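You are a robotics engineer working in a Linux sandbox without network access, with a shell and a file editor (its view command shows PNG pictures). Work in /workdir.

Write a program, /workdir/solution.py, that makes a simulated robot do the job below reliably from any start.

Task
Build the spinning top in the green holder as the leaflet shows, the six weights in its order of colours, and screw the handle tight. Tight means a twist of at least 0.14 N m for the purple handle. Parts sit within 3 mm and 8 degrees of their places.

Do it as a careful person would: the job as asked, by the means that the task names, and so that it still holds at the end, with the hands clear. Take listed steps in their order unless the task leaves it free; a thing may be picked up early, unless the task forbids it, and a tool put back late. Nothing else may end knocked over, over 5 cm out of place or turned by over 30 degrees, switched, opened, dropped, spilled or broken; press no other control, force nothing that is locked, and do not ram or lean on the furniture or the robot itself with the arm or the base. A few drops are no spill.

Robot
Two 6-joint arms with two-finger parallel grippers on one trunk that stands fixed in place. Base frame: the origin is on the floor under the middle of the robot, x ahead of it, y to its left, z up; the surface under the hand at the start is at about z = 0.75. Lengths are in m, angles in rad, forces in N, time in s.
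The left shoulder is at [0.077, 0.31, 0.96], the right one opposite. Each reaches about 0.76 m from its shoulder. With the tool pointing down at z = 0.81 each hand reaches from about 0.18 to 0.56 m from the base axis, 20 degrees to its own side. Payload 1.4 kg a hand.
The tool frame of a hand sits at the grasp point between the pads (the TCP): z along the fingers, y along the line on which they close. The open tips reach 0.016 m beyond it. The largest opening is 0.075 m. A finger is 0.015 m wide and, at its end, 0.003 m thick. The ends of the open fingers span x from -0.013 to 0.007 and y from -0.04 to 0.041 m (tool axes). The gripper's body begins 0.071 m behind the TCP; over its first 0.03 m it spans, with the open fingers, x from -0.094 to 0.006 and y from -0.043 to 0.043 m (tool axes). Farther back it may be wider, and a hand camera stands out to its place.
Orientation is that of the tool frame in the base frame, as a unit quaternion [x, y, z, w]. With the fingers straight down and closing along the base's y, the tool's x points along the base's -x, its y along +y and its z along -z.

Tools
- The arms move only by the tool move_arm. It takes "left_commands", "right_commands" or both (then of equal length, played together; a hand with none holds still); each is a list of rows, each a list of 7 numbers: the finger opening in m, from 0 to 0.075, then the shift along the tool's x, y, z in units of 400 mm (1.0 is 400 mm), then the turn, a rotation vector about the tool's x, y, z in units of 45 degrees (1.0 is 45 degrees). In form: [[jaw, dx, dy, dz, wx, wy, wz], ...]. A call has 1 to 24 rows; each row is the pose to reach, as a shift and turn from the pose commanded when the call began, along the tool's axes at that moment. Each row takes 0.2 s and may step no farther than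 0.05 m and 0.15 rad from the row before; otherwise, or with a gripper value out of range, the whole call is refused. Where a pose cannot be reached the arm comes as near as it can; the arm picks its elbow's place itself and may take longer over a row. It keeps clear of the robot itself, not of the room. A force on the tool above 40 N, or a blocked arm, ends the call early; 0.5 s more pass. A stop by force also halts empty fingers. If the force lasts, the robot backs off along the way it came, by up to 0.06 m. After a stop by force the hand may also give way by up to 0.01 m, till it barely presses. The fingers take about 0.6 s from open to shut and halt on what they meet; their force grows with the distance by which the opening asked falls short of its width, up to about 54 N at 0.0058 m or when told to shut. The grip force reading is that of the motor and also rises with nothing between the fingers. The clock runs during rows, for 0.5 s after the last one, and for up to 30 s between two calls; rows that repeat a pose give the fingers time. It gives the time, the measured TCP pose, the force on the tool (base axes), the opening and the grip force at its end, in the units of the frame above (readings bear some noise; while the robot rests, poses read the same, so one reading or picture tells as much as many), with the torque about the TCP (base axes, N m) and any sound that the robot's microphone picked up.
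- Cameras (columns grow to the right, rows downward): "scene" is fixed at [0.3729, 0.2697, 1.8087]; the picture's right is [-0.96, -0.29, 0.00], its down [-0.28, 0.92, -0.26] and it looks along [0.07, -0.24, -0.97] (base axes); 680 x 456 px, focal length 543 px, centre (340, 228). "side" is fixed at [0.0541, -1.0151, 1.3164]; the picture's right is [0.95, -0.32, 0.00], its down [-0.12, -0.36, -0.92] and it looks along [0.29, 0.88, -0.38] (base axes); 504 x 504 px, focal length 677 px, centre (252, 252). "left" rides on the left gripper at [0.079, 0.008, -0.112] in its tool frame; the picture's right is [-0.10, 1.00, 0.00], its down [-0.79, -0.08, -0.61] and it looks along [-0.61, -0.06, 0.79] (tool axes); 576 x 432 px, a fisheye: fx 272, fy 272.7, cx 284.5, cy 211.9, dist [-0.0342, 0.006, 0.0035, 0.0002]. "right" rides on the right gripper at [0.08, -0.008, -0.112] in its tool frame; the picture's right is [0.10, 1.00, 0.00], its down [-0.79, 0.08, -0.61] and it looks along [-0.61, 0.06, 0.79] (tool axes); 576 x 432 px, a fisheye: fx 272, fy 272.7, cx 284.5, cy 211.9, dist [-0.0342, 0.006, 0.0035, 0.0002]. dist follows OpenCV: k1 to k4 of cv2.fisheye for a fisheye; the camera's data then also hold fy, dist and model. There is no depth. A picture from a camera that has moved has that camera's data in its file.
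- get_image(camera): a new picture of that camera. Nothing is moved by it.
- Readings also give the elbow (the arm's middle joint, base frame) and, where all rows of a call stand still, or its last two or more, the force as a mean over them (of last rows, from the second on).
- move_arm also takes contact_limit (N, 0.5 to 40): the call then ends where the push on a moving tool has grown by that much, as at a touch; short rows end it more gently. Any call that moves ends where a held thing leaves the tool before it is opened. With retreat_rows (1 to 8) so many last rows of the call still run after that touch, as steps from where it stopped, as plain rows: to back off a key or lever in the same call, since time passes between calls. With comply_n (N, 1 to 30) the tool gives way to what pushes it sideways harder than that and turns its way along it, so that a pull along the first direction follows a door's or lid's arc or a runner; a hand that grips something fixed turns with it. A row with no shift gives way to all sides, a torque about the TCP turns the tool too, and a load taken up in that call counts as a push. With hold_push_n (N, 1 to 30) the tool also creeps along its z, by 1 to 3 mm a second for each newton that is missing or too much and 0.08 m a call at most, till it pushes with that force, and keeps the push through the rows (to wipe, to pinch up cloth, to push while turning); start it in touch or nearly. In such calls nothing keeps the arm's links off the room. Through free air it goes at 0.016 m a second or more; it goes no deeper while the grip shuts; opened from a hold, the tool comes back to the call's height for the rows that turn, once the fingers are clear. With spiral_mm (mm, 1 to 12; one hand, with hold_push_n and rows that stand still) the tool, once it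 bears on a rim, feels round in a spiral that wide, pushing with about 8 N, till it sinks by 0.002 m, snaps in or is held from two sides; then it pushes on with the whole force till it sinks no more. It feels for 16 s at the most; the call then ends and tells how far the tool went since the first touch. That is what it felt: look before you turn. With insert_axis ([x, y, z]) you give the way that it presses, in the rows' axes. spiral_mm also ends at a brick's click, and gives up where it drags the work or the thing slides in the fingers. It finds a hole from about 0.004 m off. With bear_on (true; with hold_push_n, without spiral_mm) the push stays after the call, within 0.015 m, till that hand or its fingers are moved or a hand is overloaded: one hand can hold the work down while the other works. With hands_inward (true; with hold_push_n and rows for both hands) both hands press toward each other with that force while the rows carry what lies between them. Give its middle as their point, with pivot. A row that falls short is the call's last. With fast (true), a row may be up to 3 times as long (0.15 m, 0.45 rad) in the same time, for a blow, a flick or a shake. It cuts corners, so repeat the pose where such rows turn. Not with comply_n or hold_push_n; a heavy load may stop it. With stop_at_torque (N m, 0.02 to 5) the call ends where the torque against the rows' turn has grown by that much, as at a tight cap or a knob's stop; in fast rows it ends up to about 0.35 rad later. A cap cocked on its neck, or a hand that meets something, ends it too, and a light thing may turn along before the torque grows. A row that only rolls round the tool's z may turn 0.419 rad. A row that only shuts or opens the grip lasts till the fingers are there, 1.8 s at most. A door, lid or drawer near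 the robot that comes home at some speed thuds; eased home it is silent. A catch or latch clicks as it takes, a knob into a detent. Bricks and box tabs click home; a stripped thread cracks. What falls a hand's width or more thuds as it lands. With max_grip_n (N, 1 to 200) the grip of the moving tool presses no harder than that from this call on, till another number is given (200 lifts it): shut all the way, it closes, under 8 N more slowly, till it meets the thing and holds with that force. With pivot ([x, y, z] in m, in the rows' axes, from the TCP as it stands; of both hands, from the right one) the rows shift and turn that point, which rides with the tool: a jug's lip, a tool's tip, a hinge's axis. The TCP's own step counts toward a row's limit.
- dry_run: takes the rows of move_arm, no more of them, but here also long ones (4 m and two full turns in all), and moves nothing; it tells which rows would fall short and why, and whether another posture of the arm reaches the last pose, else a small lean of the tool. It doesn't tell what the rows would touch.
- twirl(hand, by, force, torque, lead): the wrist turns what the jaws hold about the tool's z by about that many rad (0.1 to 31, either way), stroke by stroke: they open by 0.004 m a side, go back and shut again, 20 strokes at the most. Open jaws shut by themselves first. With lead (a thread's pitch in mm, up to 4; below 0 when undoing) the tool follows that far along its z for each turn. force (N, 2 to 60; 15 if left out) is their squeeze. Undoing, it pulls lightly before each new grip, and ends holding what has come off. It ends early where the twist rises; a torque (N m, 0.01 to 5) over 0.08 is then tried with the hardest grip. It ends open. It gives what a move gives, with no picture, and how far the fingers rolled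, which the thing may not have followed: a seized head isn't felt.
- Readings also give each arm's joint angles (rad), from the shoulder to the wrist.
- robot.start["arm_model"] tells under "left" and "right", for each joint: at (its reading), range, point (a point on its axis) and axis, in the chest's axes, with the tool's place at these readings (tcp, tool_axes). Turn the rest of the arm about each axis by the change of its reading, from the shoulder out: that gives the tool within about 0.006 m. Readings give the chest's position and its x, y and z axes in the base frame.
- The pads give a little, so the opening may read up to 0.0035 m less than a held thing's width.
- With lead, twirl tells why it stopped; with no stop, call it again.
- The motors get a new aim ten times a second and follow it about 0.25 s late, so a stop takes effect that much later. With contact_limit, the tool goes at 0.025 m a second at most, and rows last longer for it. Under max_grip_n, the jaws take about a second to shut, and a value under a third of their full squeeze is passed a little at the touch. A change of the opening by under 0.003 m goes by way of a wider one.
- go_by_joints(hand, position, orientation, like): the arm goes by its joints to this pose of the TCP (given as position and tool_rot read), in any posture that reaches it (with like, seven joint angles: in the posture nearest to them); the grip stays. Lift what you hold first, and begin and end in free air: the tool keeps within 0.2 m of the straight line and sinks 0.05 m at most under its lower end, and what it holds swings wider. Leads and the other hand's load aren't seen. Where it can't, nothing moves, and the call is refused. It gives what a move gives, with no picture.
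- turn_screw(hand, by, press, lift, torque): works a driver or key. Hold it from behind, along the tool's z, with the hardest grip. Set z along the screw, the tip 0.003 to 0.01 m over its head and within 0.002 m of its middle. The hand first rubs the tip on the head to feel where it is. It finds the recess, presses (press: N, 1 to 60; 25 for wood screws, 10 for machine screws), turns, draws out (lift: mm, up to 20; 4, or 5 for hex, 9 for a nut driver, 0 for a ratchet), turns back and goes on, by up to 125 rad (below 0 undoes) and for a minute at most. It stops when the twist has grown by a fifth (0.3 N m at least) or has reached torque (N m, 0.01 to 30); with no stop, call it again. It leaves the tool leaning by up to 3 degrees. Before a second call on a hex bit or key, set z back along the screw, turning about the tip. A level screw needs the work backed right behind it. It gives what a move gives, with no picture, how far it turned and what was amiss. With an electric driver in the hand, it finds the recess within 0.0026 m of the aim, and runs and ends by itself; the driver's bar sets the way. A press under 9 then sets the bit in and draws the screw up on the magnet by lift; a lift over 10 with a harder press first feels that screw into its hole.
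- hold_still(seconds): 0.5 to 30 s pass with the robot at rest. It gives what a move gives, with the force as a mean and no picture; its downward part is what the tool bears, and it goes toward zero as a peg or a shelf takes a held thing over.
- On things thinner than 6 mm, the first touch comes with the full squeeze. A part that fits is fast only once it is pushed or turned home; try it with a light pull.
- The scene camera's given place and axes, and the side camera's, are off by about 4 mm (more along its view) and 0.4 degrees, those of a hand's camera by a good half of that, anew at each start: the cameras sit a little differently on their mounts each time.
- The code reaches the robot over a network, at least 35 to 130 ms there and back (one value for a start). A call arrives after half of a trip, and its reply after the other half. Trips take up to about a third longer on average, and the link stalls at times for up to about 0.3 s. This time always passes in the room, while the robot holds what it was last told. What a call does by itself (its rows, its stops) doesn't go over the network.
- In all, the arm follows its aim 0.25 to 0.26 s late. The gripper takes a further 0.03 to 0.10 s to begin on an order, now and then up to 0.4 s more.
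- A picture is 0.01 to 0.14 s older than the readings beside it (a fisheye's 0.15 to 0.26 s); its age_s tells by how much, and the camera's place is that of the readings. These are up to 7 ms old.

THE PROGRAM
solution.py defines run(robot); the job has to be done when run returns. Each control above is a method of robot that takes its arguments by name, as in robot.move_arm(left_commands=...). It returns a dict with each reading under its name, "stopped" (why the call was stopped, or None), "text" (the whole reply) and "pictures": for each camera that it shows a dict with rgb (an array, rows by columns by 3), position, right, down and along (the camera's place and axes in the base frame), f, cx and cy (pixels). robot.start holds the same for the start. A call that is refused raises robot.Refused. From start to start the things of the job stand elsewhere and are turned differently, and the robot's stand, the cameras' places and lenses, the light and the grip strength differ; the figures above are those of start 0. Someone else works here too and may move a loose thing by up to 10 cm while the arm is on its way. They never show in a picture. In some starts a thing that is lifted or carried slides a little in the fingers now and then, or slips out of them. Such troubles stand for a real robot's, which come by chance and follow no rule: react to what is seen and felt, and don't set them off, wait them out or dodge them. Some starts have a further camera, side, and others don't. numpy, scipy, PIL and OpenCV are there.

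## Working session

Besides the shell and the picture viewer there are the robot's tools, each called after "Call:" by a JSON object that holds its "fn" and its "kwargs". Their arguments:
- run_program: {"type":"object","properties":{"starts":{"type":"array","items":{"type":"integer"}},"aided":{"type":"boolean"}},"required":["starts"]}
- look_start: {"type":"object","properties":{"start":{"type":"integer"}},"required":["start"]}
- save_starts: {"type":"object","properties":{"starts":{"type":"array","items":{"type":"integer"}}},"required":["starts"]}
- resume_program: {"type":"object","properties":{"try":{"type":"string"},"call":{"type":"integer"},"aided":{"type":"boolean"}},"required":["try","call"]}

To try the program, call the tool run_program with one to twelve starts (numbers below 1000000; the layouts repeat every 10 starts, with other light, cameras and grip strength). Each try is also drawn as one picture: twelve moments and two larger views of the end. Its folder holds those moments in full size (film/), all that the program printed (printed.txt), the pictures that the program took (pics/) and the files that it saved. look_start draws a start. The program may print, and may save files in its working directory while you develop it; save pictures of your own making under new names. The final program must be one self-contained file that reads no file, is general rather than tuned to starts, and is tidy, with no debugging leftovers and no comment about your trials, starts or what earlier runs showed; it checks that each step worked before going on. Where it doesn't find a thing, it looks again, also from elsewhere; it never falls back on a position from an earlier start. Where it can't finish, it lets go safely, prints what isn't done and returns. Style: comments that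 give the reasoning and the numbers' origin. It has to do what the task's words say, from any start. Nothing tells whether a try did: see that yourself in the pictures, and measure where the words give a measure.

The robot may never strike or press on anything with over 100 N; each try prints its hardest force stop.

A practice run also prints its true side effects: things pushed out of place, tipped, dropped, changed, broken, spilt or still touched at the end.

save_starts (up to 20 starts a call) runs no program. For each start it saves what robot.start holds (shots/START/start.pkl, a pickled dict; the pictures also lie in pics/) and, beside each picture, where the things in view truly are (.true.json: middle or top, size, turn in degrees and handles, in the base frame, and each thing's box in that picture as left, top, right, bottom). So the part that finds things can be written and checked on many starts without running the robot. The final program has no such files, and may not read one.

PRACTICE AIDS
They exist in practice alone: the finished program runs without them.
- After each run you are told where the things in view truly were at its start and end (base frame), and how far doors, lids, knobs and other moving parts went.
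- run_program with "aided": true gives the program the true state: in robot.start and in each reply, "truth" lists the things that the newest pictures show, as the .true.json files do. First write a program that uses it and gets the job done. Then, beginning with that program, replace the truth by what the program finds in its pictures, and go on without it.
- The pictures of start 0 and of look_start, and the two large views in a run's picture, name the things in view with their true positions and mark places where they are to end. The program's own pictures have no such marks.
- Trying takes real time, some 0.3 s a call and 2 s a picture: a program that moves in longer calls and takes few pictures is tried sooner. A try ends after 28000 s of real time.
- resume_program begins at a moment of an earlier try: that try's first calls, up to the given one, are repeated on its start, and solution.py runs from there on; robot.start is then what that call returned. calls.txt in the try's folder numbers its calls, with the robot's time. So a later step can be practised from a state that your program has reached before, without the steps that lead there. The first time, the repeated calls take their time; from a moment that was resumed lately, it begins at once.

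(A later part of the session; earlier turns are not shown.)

```bash
cd /workdir && cat src/p10_geometry.py src/p50_arm.py
```

```text
from functools import cache, cached_property
from types import SimpleNamespace

import cv2
import numpy as np
from numpy.linalg import inv
from scipy import ndimage
from scipy.spatial.transform import Rotation

MM = 1e-3
DEG = np.pi / 180
TABLE = 0.75  # The table top defines the level z = 0.75 of the frame that the program works in.
UP = np.array([0.0, 0.0, 1.0])


# ---------------------------------------------------------------- geometry

def rotv(vector):
    return cv2.Rodrigues(np.asarray(vector, float))[0]


def logr(R):
    return Rotation.from_matrix(R).as_rotvec()


def unit(v):
    return v / (np.linalg.norm(v, axis=-1, keepdims=True) + 1e-12)


def wrap(angle, period=2 * np.pi):
    return (angle + period / 2) % period - period / 2


def heading(angle):
    return np.stack([np.cos(angle), np.sin(angle), 0 * angle], -1)


def pose(R=None, p=None):
    T = np.eye(4)
    if R is not None:
        T[:3, :3] = R
    if p is not None:
        T[:3, 3] = p
    return T


def apply(T, points):
    return np.asarray(points, float) @ T[:3, :3].T + T[:3, 3]


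def shifted(T, shift):
    return pose(T[:3, :3], T[:3, 3] + shift)


def nudged(T, x):
    """T shifted by x[:3] and turned about its own origin by x[3:], both in the outer axes."""
    return pose(rotv(x[3:]) @ T[:3, :3], T[:3, 3] + x[:3])


def gap(A, B):
    """The nudge that takes B to A."""
    return np.r_[A[:3, 3] - B[:3, 3], logr(A[:3, :3] @ B[:3, :3].T)]


def upright(position, yaw=0.0):
    return pose(rotv(yaw * UP), position)


def yaw_of(T):
    return np.arctan2(T[1, 0] - T[0, 1], T[0, 0] + T[1, 1])


def tilt_of(T):
    return np.arccos(np.clip(T[2, 2], -1, 1))


def tool_axes(yaw, lean=0.0):
    """Fingers down and closing level, then swung out by `lean` toward the heading `yaw`."""
    return rotv(yaw * UP) @ rotv([0, -lean, 0]) @ np.diag([-1.0, 1.0, -1.0])


class Chain:
    """An arm's kinematics as read, and a model of how the true arm differs from the readings.

    The 22 numbers of `flaw` are: six joint offsets, the give of the four loaded joints under
    gravity, a nudge of the arm's foot and a nudge of the camera on its mount.
    """

    USED = [0, 1, 3, 4, 5, 6]  # The third of the seven listed joints has no range.
    SPREAD = np.r_[np.array([0.7, 0.7, 0.7, 4, 3, 4]) * DEG,  # "2 to 6 degrees", mostly in the wrist
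                   np.array([0.05, 0.1, 0.4, 0.7]) * DEG,     # per N m
                   [25 * MM] * 3, [0.3 * DEG, 1.0 * DEG, 0.2 * DEG],
                   [2.5 * MM] * 3, [0.25 * DEG] * 3]          # "a good half" of 4 mm and 0.4 degrees

    def __init__(self, model, chest_position, chest_axes):
        chest = np.array(chest_axes, float).T
        self.at = np.array(model["at"])[self.USED]
        self.range = np.array(model["range"])[self.USED]
        self.point = np.array(model["point"])[self.USED] @ chest.T + chest_position
        self.axis = unit(np.array(model["axis"])[self.USED] @ chest.T)
        axes = Rotation.from_matrix(chest @ np.array(model["tool_axes"]).T).as_matrix()
        self.tool = pose(axes, chest @ model["tcp"] + chest_position)
        self.flaw = np.zeros(22)
        # Whatever the single flaws are, together they leave the TCP only some millimetres off.
        slope = self.true_pose(self.at, self.tool)[1][:3]
        self.prior = np.diag(self.SPREAD ** -2.0) + slope.T @ slope / (10 * MM) ** 2

    def forward(self, q):
        """The tool's pose, and a point on each joint's axis and its direction."""
        R, t = np.eye(3), np.zeros(3)
        points, axes = np.empty((6, 3)), np.empty((6, 3))
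        for i in range(6):
            points[i], axes[i] = R @ self.point[i] + t, R @ self.axis[i]
            R = R @ rotv(self.axis[i] * (q[i] - self.at[i]))
            t = points[i] - R @ self.point[i]
        return pose(R, t) @ self.tool, points, axes

    @staticmethod
    def jacobian(place, points, axes):
        arm = place - points
        a, b = [1, 2, 0], [2, 0, 1]
        return np.vstack([(axes[:, a] * arm[:, b] - axes[:, b] * arm[:, a]).T, axes.T])

    @staticmethod
    def gravity(T, points, axes):
        """Gravity's torque on joints 2 to 5. The masses (kg) are guesses: the fitted give scales them."""
        middles = np.array([(points[1] + points[2]) / 2, (points[2] + points[3]) / 2, points[4],
                            apply(T, [-0.044, 0, -0.1])])
        weights = 9.8 * np.triu(np.tile([1.4, 1.0, 0.8, 0.9], (4, 1)))
        lever = weights @ middles - weights.sum(1)[:, None] * points[1:5]
        return lever[:, 0] * axes[1:5, 1] - lever[:, 1] * axes[1:5, 0]

    def true_pose(self, q, read=None, mount=None):
        """Where the tool (or, with its mount, the camera) truly is, and the slope of that by the flaws."""
        T, points, axes = self.forward(q)
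        load = self.gravity(T, points, axes)
        bent, points, axes = self.forward(q + self.flaw[:6] + np.r_[0, self.flaw[6:10] * load, 0])
        if read is not None:  # The pose is read more finely than the joint angles.
            bent = bent @ inv(T) @ read
        R = rotv(self.flaw[13:16])
        foot = pose(R, self.point[0] - R @ self.point[0] + self.flaw[10:13])
        true = foot @ bent
        slope = np.zeros((6, 22))
        if mount is not None:
            slope[:3, 16:19] = slope[3:, 19:22] = true[:3, :3]
            true = true @ nudged(mount, self.flaw[16:])
        slope[:, :6] = self.jacobian(true[:3, 3], apply(foot, points), axes @ R.T)
        slope[:, 6:10] = slope[:, 1:5] * load
        slope[:3, 10:13] = np.eye(3)
        slope[:, 13:16] = self.jacobian(true[:3, 3], self.point[:1], np.eye(3))
        return true, slope

    def solve(self, goal, q, spare=0.04):
        """Joint readings at which the tool truly has the pose `goal`, or None if there are none with that much to spare."""
        R = rotv(self.flaw[13:16])
        goal = inv(pose(R, self.point[0] - R @ self.point[0] + self.flaw[10:13])) @ goal
        # Both the read and the true angle must stay in range.
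        low = self.range[:, 0] + np.maximum(self.flaw[:6], 0) + spare
        high = self.range[:, 1] + np.minimum(self.flaw[:6], 0) - spare
        low[2] = 0.48 + 3 * spare  # At 0.24 rad the elbow is straight; near there the arm shakes and the force reads wild.
        q = np.clip(q + self.flaw[:6], low, high)
        for _ in range(40):
            T, points, axes = self.forward(q)
            miss = np.r_[goal[:3, 3] - T[:3, 3], 0.2 * cv2.Rodrigues(goal[:3, :3] @ T[:3, :3].T)[0].ravel()]
            if miss @ miss < (0.05 * MM) ** 2:
                return q - self.flaw[:6] - np.r_[0, self.flaw[6:10] * self.gravity(T, points, axes), 0]
            J = self.jacobian(T[:3, 3], points, axes)
            J[3:] *= 0.2
            step = np.linalg.solve(J.T @ J + (1e-6 + 0.05 * miss @ miss) * np.eye(6), J.T @ miss)
            before, q = q, np.clip(q + step * min(1, 0.5 / np.abs(step).max()), low, high)
            if np.abs(q - before).max() < 2e-5:
                break
        return None


# ---------------------------------------------------------------- moving an arm

OPEN = 75 * MM


class Trouble(Exception):
    """A step has not worked as it should."""


def paced(way, step, turn):
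    """Poses along way(0..1), a row apart, that start and end gently and never step farther than given."""
    shares = np.linspace(0, 1, 21)
    poses = [way(share) for share in shares]
    gaps = np.array([gap(b, a) for a, b in zip(poses, poses[1:])])
    rows = np.r_[0, np.cumsum(np.maximum(np.linalg.norm(gaps[:, :3], axis=1) / step,
                                         np.linalg.norm(gaps[:, 3:], axis=1) / turn) + 1e-6)]
    count = int(rows[-1] + 3)
    speed = np.minimum(np.minimum(np.arange(count), np.arange(count)[::-1]) + 1, 3)
    return [way(share) for share in np.interp(np.cumsum(speed) / speed.sum() * rows[-1], rows, shares)]


class Arm:
    """Moves one arm to true poses of its tool, although commands and readings are off from these."""

    def __init__(self, robot, side):
        start = robot.start
        self.robot, self.side, self.sign = robot, side, 1 if side == "left" else -1
        self.chain = Chain(start["arm_model"][side], start["chest position"], start["chest axes"])
        self.note(start)
        self.aim, self.jaw = self.read.copy(), OPEN  # What it has last been told.
        self.mount = None                            # The camera's given pose in the tool frame.
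        self.extra = np.zeros(6)                     # What the last picture showed beyond the modelled flaws.
        self.resting = True
        self.held, self.hold = None, None            # The thing in the fingers and its pose in the tool frame.

    def note(self, reply):
        reading = {key[len(self.side) + 1:]: value for key, value in reply.items() if key.startswith(self.side + "_")}
        self.read = pose(Rotation.from_quat(reading["tool_rot"]).as_matrix(), reading["position"])
        self.q = np.array(reading["joint angles"])[Chain.USED]
        self.force, self.torque = np.array(reading["force"]), np.array(reading["wrist_torque"])
        self.width, self.squeeze = reading["width"], reading["finger_force"]

    @property
    def tool(self):
        return nudged(self.chain.true_pose(self.q, self.read)[0], self.extra)

    def azimuth(self, point):
        return np.arctan2(*(point - self.chain.point[0])[1::-1])

    def posture(self, goal):
        """Joint readings, with the elbow up, for a true pose of the tool; None if it is out of reach."""
        return self.chain.solve(goal, np.array([-self.sign * self.azimuth(goal[:3, 3]), 0.6, 1.4, 0.8, np.pi / 2, 0]))

    def play(self, aims, **options):
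        """Commands the poses, one to a row; returns why the robot stopped early, or None."""
        for first in range(0, len(aims), 24):
            part = aims[first:first + 24]
            steps = [inv(self.aim) @ aim for aim in part]
            rows = [np.r_[self.jaw, step[:3, 3] / 0.4, logr(step[:3, :3]) / (45 * DEG)].tolist() for step in steps]
            try:
                reply = self.robot.move_arm(**{self.side + "_commands": rows}, **options)
            except self.robot.Refused as refusal:
                raise Trouble(f"a move was refused: {refusal}") from refusal
            self.note(reply)
            self.resting = False
            if reply["stopped"] or "out of reach" in reply["text"]:
                self.aim = self.read.copy()  # The command now lies where the tool has got to.
                return reply["stopped"] or "the arm fell short of a pose"
            self.aim = part[-1]
        return None

    def drive(self, aims):
        stopped = self.play(aims)
        if stopped:
            raise Trouble(stopped)

    def rest(self):
        """Lets swinging die down: a picture is up to 0.26 s old, and the force reads true only at rest."""
        if not self.resting:
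            reply = self.robot.hold_still(seconds=0.5)
            self.note(reply)
            if reply["stopped"]:
                self.aim = self.read.copy()
                raise Trouble(reply["stopped"])
            self.resting = True

    def grips(self):
        """Whether the fingers stand at the held thing's width; the pads give by up to 3.5 mm."""
        return self.held is not None and -4 * MM < self.width - HANDLING[self.held.shape].width < 1.5 * MM

    def set_jaw(self, opening, **options):
        self.jaw = float(np.clip(opening, 0, OPEN))
        self.play([self.aim] * 2, **options)

    def travel(self, postures):
        """Goes through the postures by the joints, which keeps every pose on the way within reach."""
        lag, aims = gap(self.aim, self.chain.forward(self.q)[0]), []
        for a, b in zip([self.q] + postures, postures):
            aims += paced(lambda share: nudged(self.chain.forward(a + share * (b - a))[0], lag), 40 * MM, 0.13)
        self.extra = np.zeros(6)
        self.drive(aims + aims[-1:])

    def aim_for(self, goal):
        """The command that takes the tool to a true pose not far from where it is."""
        here, there = (self.chain.solve(T, self.q, 0) for T in (self.tool, goal))
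        if there is None:
            raise Trouble("a pose is out of reach")
        return nudged(self.aim, gap(self.chain.forward(there)[0], self.chain.forward(self.q if here is None else here)[0]))

    def ease(self, aim, step=15 * MM):
        start, way = self.aim, gap(aim, self.aim)
        self.drive(paced(lambda share: nudged(start, share * way), step, 0.1))

    def glide(self, goal, step=15 * MM):
        """Goes straight to a true pose."""
        self.ease(self.aim_for(goal), step)

    def shift(self, way, step=15 * MM):
        self.glide(shifted(self.tool, way), step)

    def settle(self, goal, tolerance, point=np.zeros(3)):
        """Edges on till a point of the tool is where the goal has it.

        Every move ends some 0.5 mm off at random, so ever less of what is left gets corrected.
        """
        for gain in (0.7, 0.6, 0.5, 0.4, 0.4):
            turn = gap(goal, self.tool)[3:]
            turn *= np.linalg.norm(turn) > 0.6 * DEG
            miss = apply(goal, point) - apply(self.tool, point)
            dbg("   settle", miss / MM, gap(goal, self.tool)[3:] / DEG, level=2)  #DBG
            if np.linalg.norm(miss * [1, 1, 0.5]) < tolerance and not turn.any():
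                return
            miss *= max(gain, 1 - 0.7 * MM / np.linalg.norm(miss))
            self.glide(nudged(self.tool, np.r_[miss - np.cross(turn, self.tool[:3, :3] @ point), turn]))

    def look(self, survey):
        """A picture from the hand's camera, with its true pose."""
        before = None
        for _ in range(6):
            self.rest()
            camera = Camera(self.robot.get_image(camera=self.side)["pictures"][self.side])
            if self.mount is None:
                self.mount = inv(self.read) @ camera.T
            free, loaded = (Shot(camera, self.chain, self.q, camera.T @ inv(self.mount), touching) for touching in (False, True))
            camera.known = survey.add(free)
            if camera.known:
                break
            # The arm may have twitched just then. If a second picture shows the same, it has not.
            if before and camera.same_as(before):
                camera.known = survey.add(loaded) or survey.add(free, pioneer=True)
                break
            if before:  # A new aim ends the trembling.
                dbg("  TREMBLE", self.q)  #DBG
                self.shift(1.5 * MM * (UP - heading(self.azimuth(self.tool[:3, 3]))))
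            before, self.resting = None if before else camera, False
        else:
            raise Trouble("the hand does not come to rest")
        camera.mount, camera.jaw = nudged(self.mount, self.chain.flaw[16:]), self.width
        self.extra = gap(camera.T @ inv(camera.mount), self.chain.true_pose(self.q, self.read)[0])
        dbg("   look", self.side, camera.known, self.extra[:3] / MM, self.extra[3:] / DEG, self.force, level=2 if np.linalg.norm(self.extra[:3]) < 2.5 * MM else 1)  #DBG
        return camera
```

```bash
cd /workdir && cat src/p30_shapes.py src/p40_finding.py
```

```text
# ---------------------------------------------------------------- the parts' shapes

def girth(points, six):
    """The radius of the circle, or of the hexagon with a corner on x, that passes through each point."""
    x, y = np.abs(points[:, 0]), np.abs(points[:, 1])
    return np.maximum(x + y / np.sqrt(3), y * 2 / np.sqrt(3)) if six else np.hypot(x, y)


class Piece:
    """A round or six-sided tube, given by its outer and inner (height, radius) profiles in mm."""

    def __init__(self, outer, inner=None, six=(False, False), centre=(0, 0, 0), rims=None):
        self.walls = [(np.array(p, float) * MM, s) for p, s in zip((outer, inner), six) if p is not None]
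        self.centre = np.array(centre, float) * MM
        self.rims = rims  # The heights (mm) at which the profiles have sharp edges; None for all.
        self.fixed = self.fixed_edges()

    def contains(self, points, grow=0.0):
        outer = self.walls[0][0]
        p = points - self.centre
        found = ((p[..., 2] > outer[0, 0] - grow) & (p[..., 2] < outer[-1, 0] + grow)
                 & (p[..., 0] ** 2 + p[..., 1] ** 2 < (outer[:, 1].max() + grow) ** 2))
        p = p[found]
        inside = np.ones(len(p), bool)
        for (profile, six), side in zip(self.walls, (1, -1)):
            inside &= side * (np.interp(p[:, 2], *profile.T) - girth(p, six)) > -grow
        found[found] = inside
        return found

    @staticmethod
    def line(a, b):
        n = max(1, int(np.linalg.norm(b - a) / (1.5 * MM)))
        return np.c_[a + (np.arange(n)[:, None] + 0.5) / n * (b - a), np.tile(unit(b - a), (n, 1))]

    def fixed_edges(self):
        edges = [np.zeros((0, 6))]
        for inner, (profile, six) in enumerate(self.walls):
            corners = heading(np.arange(7) * 60 * DEG)[:, None] * profile[:, 1:] + profile[:, :1] * UP
            for i, (z, r) in enumerate(profile):
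                if six and i and not inner:
                    edges += [self.line(*corners[k, i - 1:i + 1]) for k in range(6)]
                if r < 2.5 * MM or not (self.rims is None or np.isclose(z / MM, self.rims).any()):
                    continue
                if six:
                    edges += [self.line(*corners[k:k + 2, i]) for k in range(6)]
                else:
                    a = np.linspace(0, 2 * np.pi, 12 * int(np.sqrt(r / MM) + 0.7), endpoint=False)
                    edges.append(np.c_[r * heading(a) + z * UP, heading(a + np.pi / 2)])
        return np.vstack(edges)

    def edges(self, eye):
        """Rows of a point and a direction on its sharp edges and on its outline as seen from `eye`."""
        edges, eye = [self.fixed], eye - self.centre
        profile, six = self.walls[0]
        for (z0, r0), (z1, r1) in zip(profile, [] if six else profile[1:]):
            cosine = (r0 + (r1 - r0) / (z1 - z0) * (eye[2] - z0)) / np.hypot(*eye[:2])
            for side in (1, -1) if abs(cosine) < 0.9 else ():
                out = heading(np.arctan2(eye[1], eye[0]) + side * np.arccos(cosine))
                edges.append(self.line(r0 * out + z0 * UP, r1 * out + z1 * UP))
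        return np.vstack(edges) + np.r_[self.centre, 0, 0, 0]


class Shape:
    """A part, standing as it does in the top, with its origin in the middle of its foot."""

    def __init__(self, pieces, six_fold=False, stands=True, lies=(), usual=0.6):
        self.pieces, self.six_fold = pieces, six_fold
        self.usual = usual  # The share of its edges that a picture of it in the fingers usually shows.
        self.height, self.radius = np.vstack([piece.walls[0][0] for piece in pieces]).max(0)
        self.middle = self.height / 2 * UP
        self.reach = np.hypot(self.radius, self.height / 2)
        self.skin = np.vstack([piece.edges(np.array([1.0, 0, 0]))[::3, :3] for piece in pieces])
        # Points well inside the main piece: in any picture they fall on the part's own colour.
        profile = pieces[0].walls[0][0]
        z = np.linspace(profile[0, 0], profile[-1, 0], 52)[6:-6]
        self.body = 0.6 * np.interp(z, *profile.T)[:, None] * heading(2.4 * np.arange(40)) + z[:, None] * UP
        self.centre = np.average(z, weights=np.interp(z, *profile.T) ** 2) * UP
        # The ways in which it rests, with its centre over the origin. For each way of lying,
        # `lies` gives the two (height, radius) points in mm that touch the table.
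        self.rests = [np.eye(4)] if stands else []
        for (z0, r0), (z1, r1) in np.array(lies) * MM:
            R = rotv([np.arctan2(z1 - z0, r1 - r0), 0, 0])
            self.rests.append(pose(R, np.r_[-(R @ self.centre)[:2], -(R @ [0, -r0, z0])[2]]))

    def hides(self, points, eye, grow):
        """Whether it lies between each point and the eye, all in its own frame."""
        hidden = np.zeros(len(points), bool)
        toward = unit(eye - points)
        nearest = np.clip(((self.middle - points) * toward).sum(1), 0, np.linalg.norm(eye - points, axis=1))
        near = np.linalg.norm(points + nearest[:, None] * toward - self.middle, axis=1) < self.reach + 3 * MM
        if near.any():
            steps = np.arange(0.8 * MM, 2 * self.reach, 1.2 * MM + max(grow, 0))
            far = np.maximum(nearest[near, None] - self.reach, 0) + steps
            along = points[near, None] + far[..., None] * toward[near, None]
            hidden[near] = np.any([piece.contains(along, grow).any(1) for piece in self.pieces], 0)
        return hidden

    def edges(self, eye):
        edges = np.vstack([piece.edges(eye) for piece in self.pieces])
        return edges[~self.hides(edges[:, :3], eye, -0.1 * MM)]

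    def distance(self, points):
        """Roughly how far each point is from its outside; below zero if within."""
        least = np.full(len(points), np.inf)
        for piece in self.pieces:
            (profile, six), p = piece.walls[0], points - piece.centre
            across = girth(p, six) - np.interp(p[:, 2], *profile.T)
            along = np.maximum(profile[0, 0] - p[:, 2], p[:, 2] - profile[-1, 0])
            least = np.minimum(least, np.maximum(across * (0.87 if six else 1), along))
        return least


# The parts' measures in mm, taken from hand-camera pictures from many sides. Radii of six-sided
# walls go to the corners.
CUPS = 40.3 * heading(-np.arange(6) * 60 * DEG)  # clockwise, seen from above
HOLDER = Shape([Piece([(6, 29.3), (52, 29.3)], [(22, 9.8), (52, 21.4)], six=(False, True), rims=[6, 52]),
                Piece([(0, 46.1), (6, 46.1)])], six_fold=True)
CONE = Shape([Piece([(0, 2.6), (98.6, 40.7)], [(20, 0), (86, 27), (87, 33), (98.6, 38)], (True, True), rims=[98.6]),
              Piece([(60, 3.9), (153.9, 3.9), (155.7, 2.5)], rims=[155.7])],
             six_fold=True, stands=False, lies=[[(0, 2.3), (98.6, 35.3)]])
RING = Shape([Piece([(0, 17), (15.3, 33.6)], [(0, 8.1), (2.7, 8.1), (4.6, 12.9), (15.2, 27)], six=(True, False),
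                    rims=[2.7, 4.6, 15.3])], six_fold=True, usual=0.45)
ROTOR = Shape([Piece([(5, 57.6), (9, 57.7)]), Piece([(9, 12), (32.4, 12)], [(10, 4.5), (32.4, 4.5)], rims=[9, 32.4])]
              + [Piece([(9, 14.6), (18, 14.6)], [(9, 11.6), (18, 12.5)], centre=cup) for cup in CUPS],
              six_fold=True, usual=0.55)
WEIGHT = Shape([Piece([(0, 10), (1, 11), (21, 11), (22, 10)])], lies=[[(1, 11), (21, 11)], [(0, 10), (1, 11)]])
COVER = Shape([Piece([(0, 54.2), (3, 54.2)], rims=[3]),
               Piece([(3, 12), (16, 12)], [(4, 4.5), (16, 4.5)], rims=[3, 16])], usual=0.5)
HANDLE = Shape([Piece([(0, 13.3), (14.1, 13.3), (20, 7.8), (42, 7.8), (46, 9.2), (53, 8.7), (56, 4)], rims=[0, 14.1, 53])],
               lies=[[(14.1, 13.3), (53, 8.7)]], usual=0.55)


class Thing:
    """One part of the job. T is its pose as last seen, or None while it isn't found."""

    def __init__(self, name, shape, colour):
        self.name, self.shape, self.colour = name, shape, colour
        self.T = None
        self.built_in = False

    @property
    def centre(self):
        return apply(self.T, self.shape.centre)


# ---------------------------------------------------------------- finding and measuring the parts

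# Scores: a part that is there gets 0.4 to 0.8, a place where it is not gets less than 0.2.
SURE, LIKELY = 0.45, 0.27


def in_sight(camera, points, others):
    """Which points the picture shows, with neither the fingers nor one of the other things before them."""
    shown = camera.covers(camera.project(points), 4) & ~camera.behind_fingers(points)
    for other in others:
        if other.T is not None and shown.any():
            back = inv(other.T)
            shown[shown] = ~other.shape.hides(apply(back, points[shown]), apply(back, camera.T[:3, 3]), 0.7 * MM)
    return shown


def outline(shape, T, camera, others):
    """The edge points that a picture should show of a part: positions, pixels, normals and pixel slopes."""
    edges = shape.edges(apply(inv(T), camera.T[:3, 3]))
    edges = edges[in_sight(camera, apply(T, edges[:, :3]), others)]
    points = apply(T, edges[:, :3])
    uv, slopes = camera.slopes(points)
    along = unit(np.einsum("nij,nj->ni", slopes, edges[:, 3:] @ T[:3, :3].T))
    return points, uv, np.c_[-along[:, 1], along[:, 0]], slopes


def likeness(thing, T, cameras, others, shifts=np.zeros((1, 3))):
    """How well the pictures agree with the thing at T plus each shift: the shares of edges and of colour."""
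    edges, colour, counts = np.zeros(len(shifts)), np.zeros(len(shifts)), np.array([10.0, 2.0])
    shifts = shifts.astype(np.float32)
    for camera in cameras:
        _, uv, normal, slopes = outline(thing.shape, T, camera, others)
        every = slice(None, None, 1 + len(uv) // 300)
        uv, (nx, ny), slopes = uv[every], normal[every].T, slopes[every]
        at = (shifts @ slopes.reshape(-1, 3).T).reshape(len(shifts), -1, 2) + uv
        edges += sample(camera.grain, at).reshape(len(shifts), -1) @ np.c_[nx * nx - ny * ny, 2 * nx * ny].ravel()
        body = apply(T, thing.shape.body)
        inner, slopes = camera.slopes(body[in_sight(camera, body, others)])
        at = (shifts @ slopes.reshape(-1, 3).T).reshape(len(shifts), -1, 2) + inner
        colour += sample(camera.colours[thing.colour + " or shaded"], at).sum(1)
        counts += len(uv), len(inner)
    return edges / counts[0], colour / counts[1]


def score(thing, T, cameras, others, shifts=np.zeros((1, 3))):
    edges, colour = likeness(thing, T, cameras, others, shifts)
    return np.maximum(edges, 0) * np.minimum(colour / 0.7, 1)


def search(thing, poses, cameras, others, span, step, axes=np.eye(3)[:2]):
    """The best of the poses, each tried on a grid of shifts along two axes, and its score."""
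    steps = np.arange(-round(span / step), round(span / step) + 1) * step
    shifts = np.dstack(np.meshgrid(steps, steps)).reshape(-1, 2) @ axes
    scores = np.array([score(thing, T, cameras, others, shifts) for T in poses])
    which, shift = np.unravel_index(scores.argmax(), scores.shape)
    return shifted(poses[which], shifts[shift]), scores.max()


def fit(members, cameras, others, spread, prior=None, reaches=(3, 2, 1.5, 1.5)):
    """Fits a rigid group of (shape, pose) to the pictures' edges; returns the first member's pose.

    `spread` is the covariance of a nudge of that pose about `prior`, before the pictures are seen.
    """
    T = members[0][1]
    prior = T if prior is None else prior
    offsets = [(shape, inv(T) @ own) for shape, own in members]
    stiffness = inv(spread)
    for reach in reaches:
        H, g = stiffness.copy(), stiffness @ gap(prior, T)
        group = [SimpleNamespace(shape=shape, T=T @ offset) for shape, offset in offsets]
        for camera in cameras:
            for member in group:
                before = list(others) + [other for other in group if other is not member]
                points, uv, normal, slopes = outline(member.shape, member.T, camera, before)
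                miss, trust = nearest_edges(camera, uv, normal, reach)
                across = np.einsum("ni,nij->nj", normal, slopes)
                A = np.c_[across, np.cross(points - T[:3, 3], across)]
                # Neighbouring points err together, so each counts as if it were 1 px off.
                weight = trust / (1 + (miss / (0.45 * reach)) ** 2)
                H, g = H + A.T @ (A * weight[:, None]), g + A.T @ (weight * miss)
        T = nudged(T, np.linalg.solve(H, g))
    return T


def spread_about(T, pivot, shift, turn, axes=np.eye(3)):
    """The covariance of a nudge of T that shifts (mm) along the axes and turns (degrees) about a pivot."""
    shift, turn = np.multiply(shift, MM), np.multiply(turn, DEG)
    modes = np.block([[axes * shift, np.cross(axes.T, T[:3, 3] - pivot).T * turn], [np.zeros((3, 3)), axes * turn]])
    return modes @ modes.T + 1e-12 * np.eye(6)


def nearest_edges(camera, uv, normal, reach):
    """How far along each normal (px) the picture has an edge, and how clear that edge is (0 to 1)."""
    steps = np.arange(-reach - 1, reach + 1.01, 0.5)
    line = uv[:, None] + steps[:, None] * normal[:, None]
    side = np.c_[normal[:, 1], -normal[:, 0]][:, None]
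    profile = sum(sample(camera.light, line + k * side) for k in (-1, 0, 1)) / 3
    profile = stressed(profile * 255 / GAMMA * (profile.mean((1, 2), keepdims=True) + 1e-4) ** (1 / GAMMA - 1))
    rise = np.linalg.norm(profile[:, 2:] - profile[:, :-2], axis=2)
    peaks = rise[:, 1:-1] * ((rise[:, 1:-1] >= rise[:, 2:]) & (rise[:, 1:-1] > rise[:, :-2]))
    n, i = np.arange(len(uv)), (peaks * np.exp(-(steps[2:-2] / reach) ** 2)).argmax(1)
    miss = steps[2:-2][i] + 0.5 * np.clip(summit(rise[n, i], rise[n, i + 1], rise[n, i + 2]), -1, 1)
    return miss, np.clip(peaks[n, i] / 3 - 0.4, 0, 1)


def exactness(thing, T, cameras, others):
    """Like the score, but only edges within a pixel of their place count: it tells fitted poses apart."""
    hits = [[0.0] * 10]
    for camera in cameras:
        miss, trust = nearest_edges(camera, *outline(thing.shape, T, camera, others)[1:3], 1.5)
        hits.append(trust * np.exp(-(miss / 0.8) ** 2))
    return np.sqrt(np.concatenate(hits).mean() * score(thing, T, cameras, others)[0])


def turned_about(T, point, angle):
    return upright(point, angle) @ pose(p=-point) @ T


def best_views(cameras, point, count):
    """The pictures that show a point largest, with those from well above it first."""
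    near = point + 12 * MM * np.vstack([np.eye(3), -np.eye(3)])
    shown = [camera for camera in cameras if in_sight(camera, near, []).mean() > 0.6]
    return sorted(shown, key=lambda camera: -detail(camera, point) * unit(camera.T[:3, 3] - point)[2])[:count]


def detail(camera, point):
    """Pixels to a metre at that point."""
    return camera.f[0] / np.linalg.norm(point - camera.T[:3, 3])


def measure_on_table(thing, T, cameras, others, span, turn):
    """Refines the pose of a thing that rests within `span` and `turn` of T; returns it and its score."""
    shape, centre = thing.shape, apply(T, thing.shape.centre)
    pixel = 1 / np.median([detail(camera, centre) for camera in cameras])
    turns = shape.six_fold or tilt_of(T) > 0.1
    step = min(15 * DEG, 3 * pixel / (0.7 * shape.reach))
    count = round(turn / step) if turns else 0
    poses = [turned_about(T, centre, k * step) for k in range(-count, count + 1)]
    T, _ = search(thing, poses, cameras, others, span, 1.2 * pixel)
    T = fit([(shape, T)], cameras, others, spread_about(T, centre, [3, 3, 0], [0, 0, 5 * turns]))
    return T, score(thing, T, cameras, others)[0]


def candidates(thing, cameras):
    """Places on the table where several pictures agree that the thing may be, best first.

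    Things drawn on the leaflet or lying in trays are off the level, so the pictures disagree on them.
    Pale parts hardly differ from the table in colour and are found by their outline.
    """
    shape, step = thing.shape, 2 * MM
    (z, radius), six = shape.pieces[0].walls[0][0][-1], shape.pieces[0].walls[0][1]
    pale = thing.colour == "pale"
    grid = level_grid(TABLE + (z if pale else 25 * MM if shape in (CONE, HOLDER) else 10 * MM), step)
    votes, voters = 0.0, 0.3
    for camera in cameras:
        uv = camera.project(grid)
        coarse = in_sight(camera, grid[1::3, 1::3].reshape(-1, 3), []).reshape(grid[1::3, 1::3].shape[:2])
        shown = cv2.resize(cv2.erode(coarse.astype(np.float32), None), grid.shape[1::-1])
        shown *= np.clip(unit(camera.T[:3, 3] - grid)[..., 2] - 0.25, 0, 0.4).astype(np.float32) / 0.4
        seen = edge_directions(sample(camera.contrast, uv)) if pale else sample(camera.colours[thing.colour], uv)[..., None]
        votes, voters = votes + seen * shown[..., None], voters + shown[..., None]
    votes = votes / voters
    if pale:
        half, maps = round(radius / step) + 3, []
        around = np.arange(360) * DEG
        for yaw in np.arange(0, 60, 6) * DEG if six else [0]:
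            off = wrap(around - yaw, 60 * DEG) * six
            ring = np.round(half + heading(around) * (radius * (0.866 if six else 1) / np.cos(off) / step)[:, None]).astype(int)
            kernel = np.zeros((2 * half + 1, 2 * half + 1, 2), np.float32)
            np.add.at(kernel, (ring[:, 1], ring[:, 0]), heading(2 * (around - off))[:, :2] / 360)
            maps.append(sum(cv2.filter2D(votes[..., k], -1, kernel[..., k]) for k in (0, 1)))
        votes = cv2.GaussianBlur(np.max(maps, 0), (0, 0), 0.6)
    else:
        votes = cv2.GaussianBlur(votes[..., 0] ** 2, (0, 0), 0.45 * shape.radius / step)
    peaks = (votes == cv2.dilate(votes, np.ones((11, 11)))) & (votes > 0.1)
    return (grid[peaks] * [1, 1, 0] + TABLE * UP)[np.argsort(-votes[peaks])[:6]]


def find(thing, cameras, others):
    """Looks for a thing all over the table; returns its pose and score, or None and 0."""
    found = [(None, 0.0)]
    for place in candidates(thing, cameras):
        taken = [other for other in others if other.T is not None and other.colour != "pale"
                 and other.shape.distance(apply(inv(other.T), place[None] + 8 * MM * UP))[0] < 3 * MM]
        views = best_views(cameras, place + 10 * MM * UP, 4)
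        if taken or not views:
            continue
        for rest in thing.shape.rests:
            turn = 180 * DEG if tilt_of(rest) > 0.1 else 30 * DEG
            span = 7 * MM + 0.2 * thing.shape.reach * (thing.colour != "pale")
            found.append(measure_on_table(thing, shifted(rest, place), views, others, span, turn))
        if max(quality for _, quality in found) > SURE:
            break
    return max(found, key=lambda pair: pair[1])


def measure_in_fingers(thing, T, tool, camera, others):
    """The pose and score of a held thing that was last at T.

    It may have slid down and swung between the pads, but that is believed only if it explains the picture clearly better.
    """
    pad, across = apply(tool, PAD), tool[:3, 1]
    axes = np.c_[np.cross(across, UP), across, UP]

    def guess(drops, swing):
        swung = pose(rotv(swing * DEG * across), pad) @ shifted(T, -pad)
        return search(thing, [shifted(swung, -drop * MM * UP) for drop in drops], [camera], others, 3 * MM, 0.6 * MM, axes.T[1:])

    def refined(start, shift, turn):
        fitted = fit([(thing.shape, start)], [camera], others, spread_about(start, pad, shift, turn, axes), reaches=(3, 3, 2, 1.5, 1.5))
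        return fitted, exactness(thing, fitted, [camera], others)

    best, quality = refined(guess([0], 0)[0], [0.7, 1, 1], [0.7, 1.5, 1.5])
    if quality < thing.shape.usual or np.linalg.norm(apply(best - T, thing.shape.centre)) > 2.5 * MM:
        guesses = {swing: guess(range(-6, 25, 6), swing) for swing in (range(-88, 89, 4) if thing.shape is CONE else range(-35, 36, 5))}
        for swing in [0] + sorted(guesses, key=lambda swing: -guesses[swing][1])[:3]:
            other, better = refined(guesses[swing][0], 1.2, [0.7, 3, 2])
            better *= 0.82 if swing else 0.88
            if better > max(quality, 0.6 * thing.shape.usual):
                best, quality = other, better
    return best, quality


def measure_at_seat(thing, seat, entry, cameras, others):
    """The pose and score of a thing that should be at its seat, but may be caught tilted or up to `entry` above it."""
    shape, centre = thing.shape, apply(seat, thing.shape.centre)

    def refined(T, shift, turn):
        T = fit([(shape, T)], cameras, others, spread_about(T, apply(T, shape.centre), shift, turn), reaches=(4, 3, 2, 1.5))
        return T, score(thing, T, cameras, others)[0]

    best, quality = refined(search(thing, [seat], cameras, others, 1.5 * MM, 0.5 * MM, np.outer([1, 0], cameras[0].T[:3, 0]))[0],
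                            [0.4, 0.4, 0.4], [0.4, 0.4, 3])
    most = min(36 * DEG, 12 * MM / shape.radius)
    tilts = [np.zeros(3)] + [share * most * heading(turn * DEG) for share in (1 / 3, 2 / 3, 1) for turn in range(0, 360, 30)]
    poses = [shifted(pose(rotv(tilt), centre) @ shifted(seat, -centre), (0.5 * shape.radius * np.linalg.norm(tilt)) * UP) for tilt in tilts]
    poses += [shifted(seat, rise * UP) for rise in np.arange(3 * MM, entry + 2 * MM, 1.5 * MM)]
    other, better = refined(search(thing, poses, cameras, others, 4 * MM, 0.8 * MM)[0], 0.5, 1.5)
    return (other, better) if better > 1.2 * quality else (best, quality)


def colour_rings(camera):
    """Each ring of six coloured dots round a purple one that the picture shows, as colours in clockwise order.

    That is how the leaflet draws the top from above. From any side, opposite dots lie opposite,
    and each dot is the sum of its two neighbours.
    """
    masks = {colour: camera.colours[colour].astype(np.uint8) for colour in ("purple", "blue", "yellow", "red")}
    masks["blue"] *= 1 - cv2.dilate(masks["purple"], np.ones((5, 5)))  # Purple blurs into green by way of blue.
    spots = {colour: cv2.connectedComponentsWithStats(mask)[2:] for colour, mask in masks.items()}
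    spots = {colour: centres[1:][(stats[1:, 4] >= 4) & (stats[1:, 4] < 900)] for colour, (stats, centres) in spots.items()}
    middles = spots.pop("purple")
    names, dots = np.repeat(list(spots), [len(each) for each in spots.values()]), np.vstack(list(spots.values()))
    for middle in middles if len(dots) >= 6 else ():
        six = np.argsort(np.linalg.norm(dots - middle, axis=1))[:6]
        six = six[np.argsort(np.arctan2(*(dots[six] - middle).T[::-1]))]
        ring = dots[six] - middle
        flaw = np.linalg.norm(np.roll(ring, 1, 0) + np.roll(ring, -1, 0) - ring, axis=1).max()
        green = sample(camera.colours["green"], middle + (ring + np.roll(ring, 1, 0)) / 3).mean()
        if flaw < 0.3 * np.linalg.norm(ring, axis=1).min() and green > 0.5 and sorted(names[six]) == sorted(list(spots) * 2):
            yield min(tuple(np.roll(names[six], k).tolist()) for k in range(6))
```

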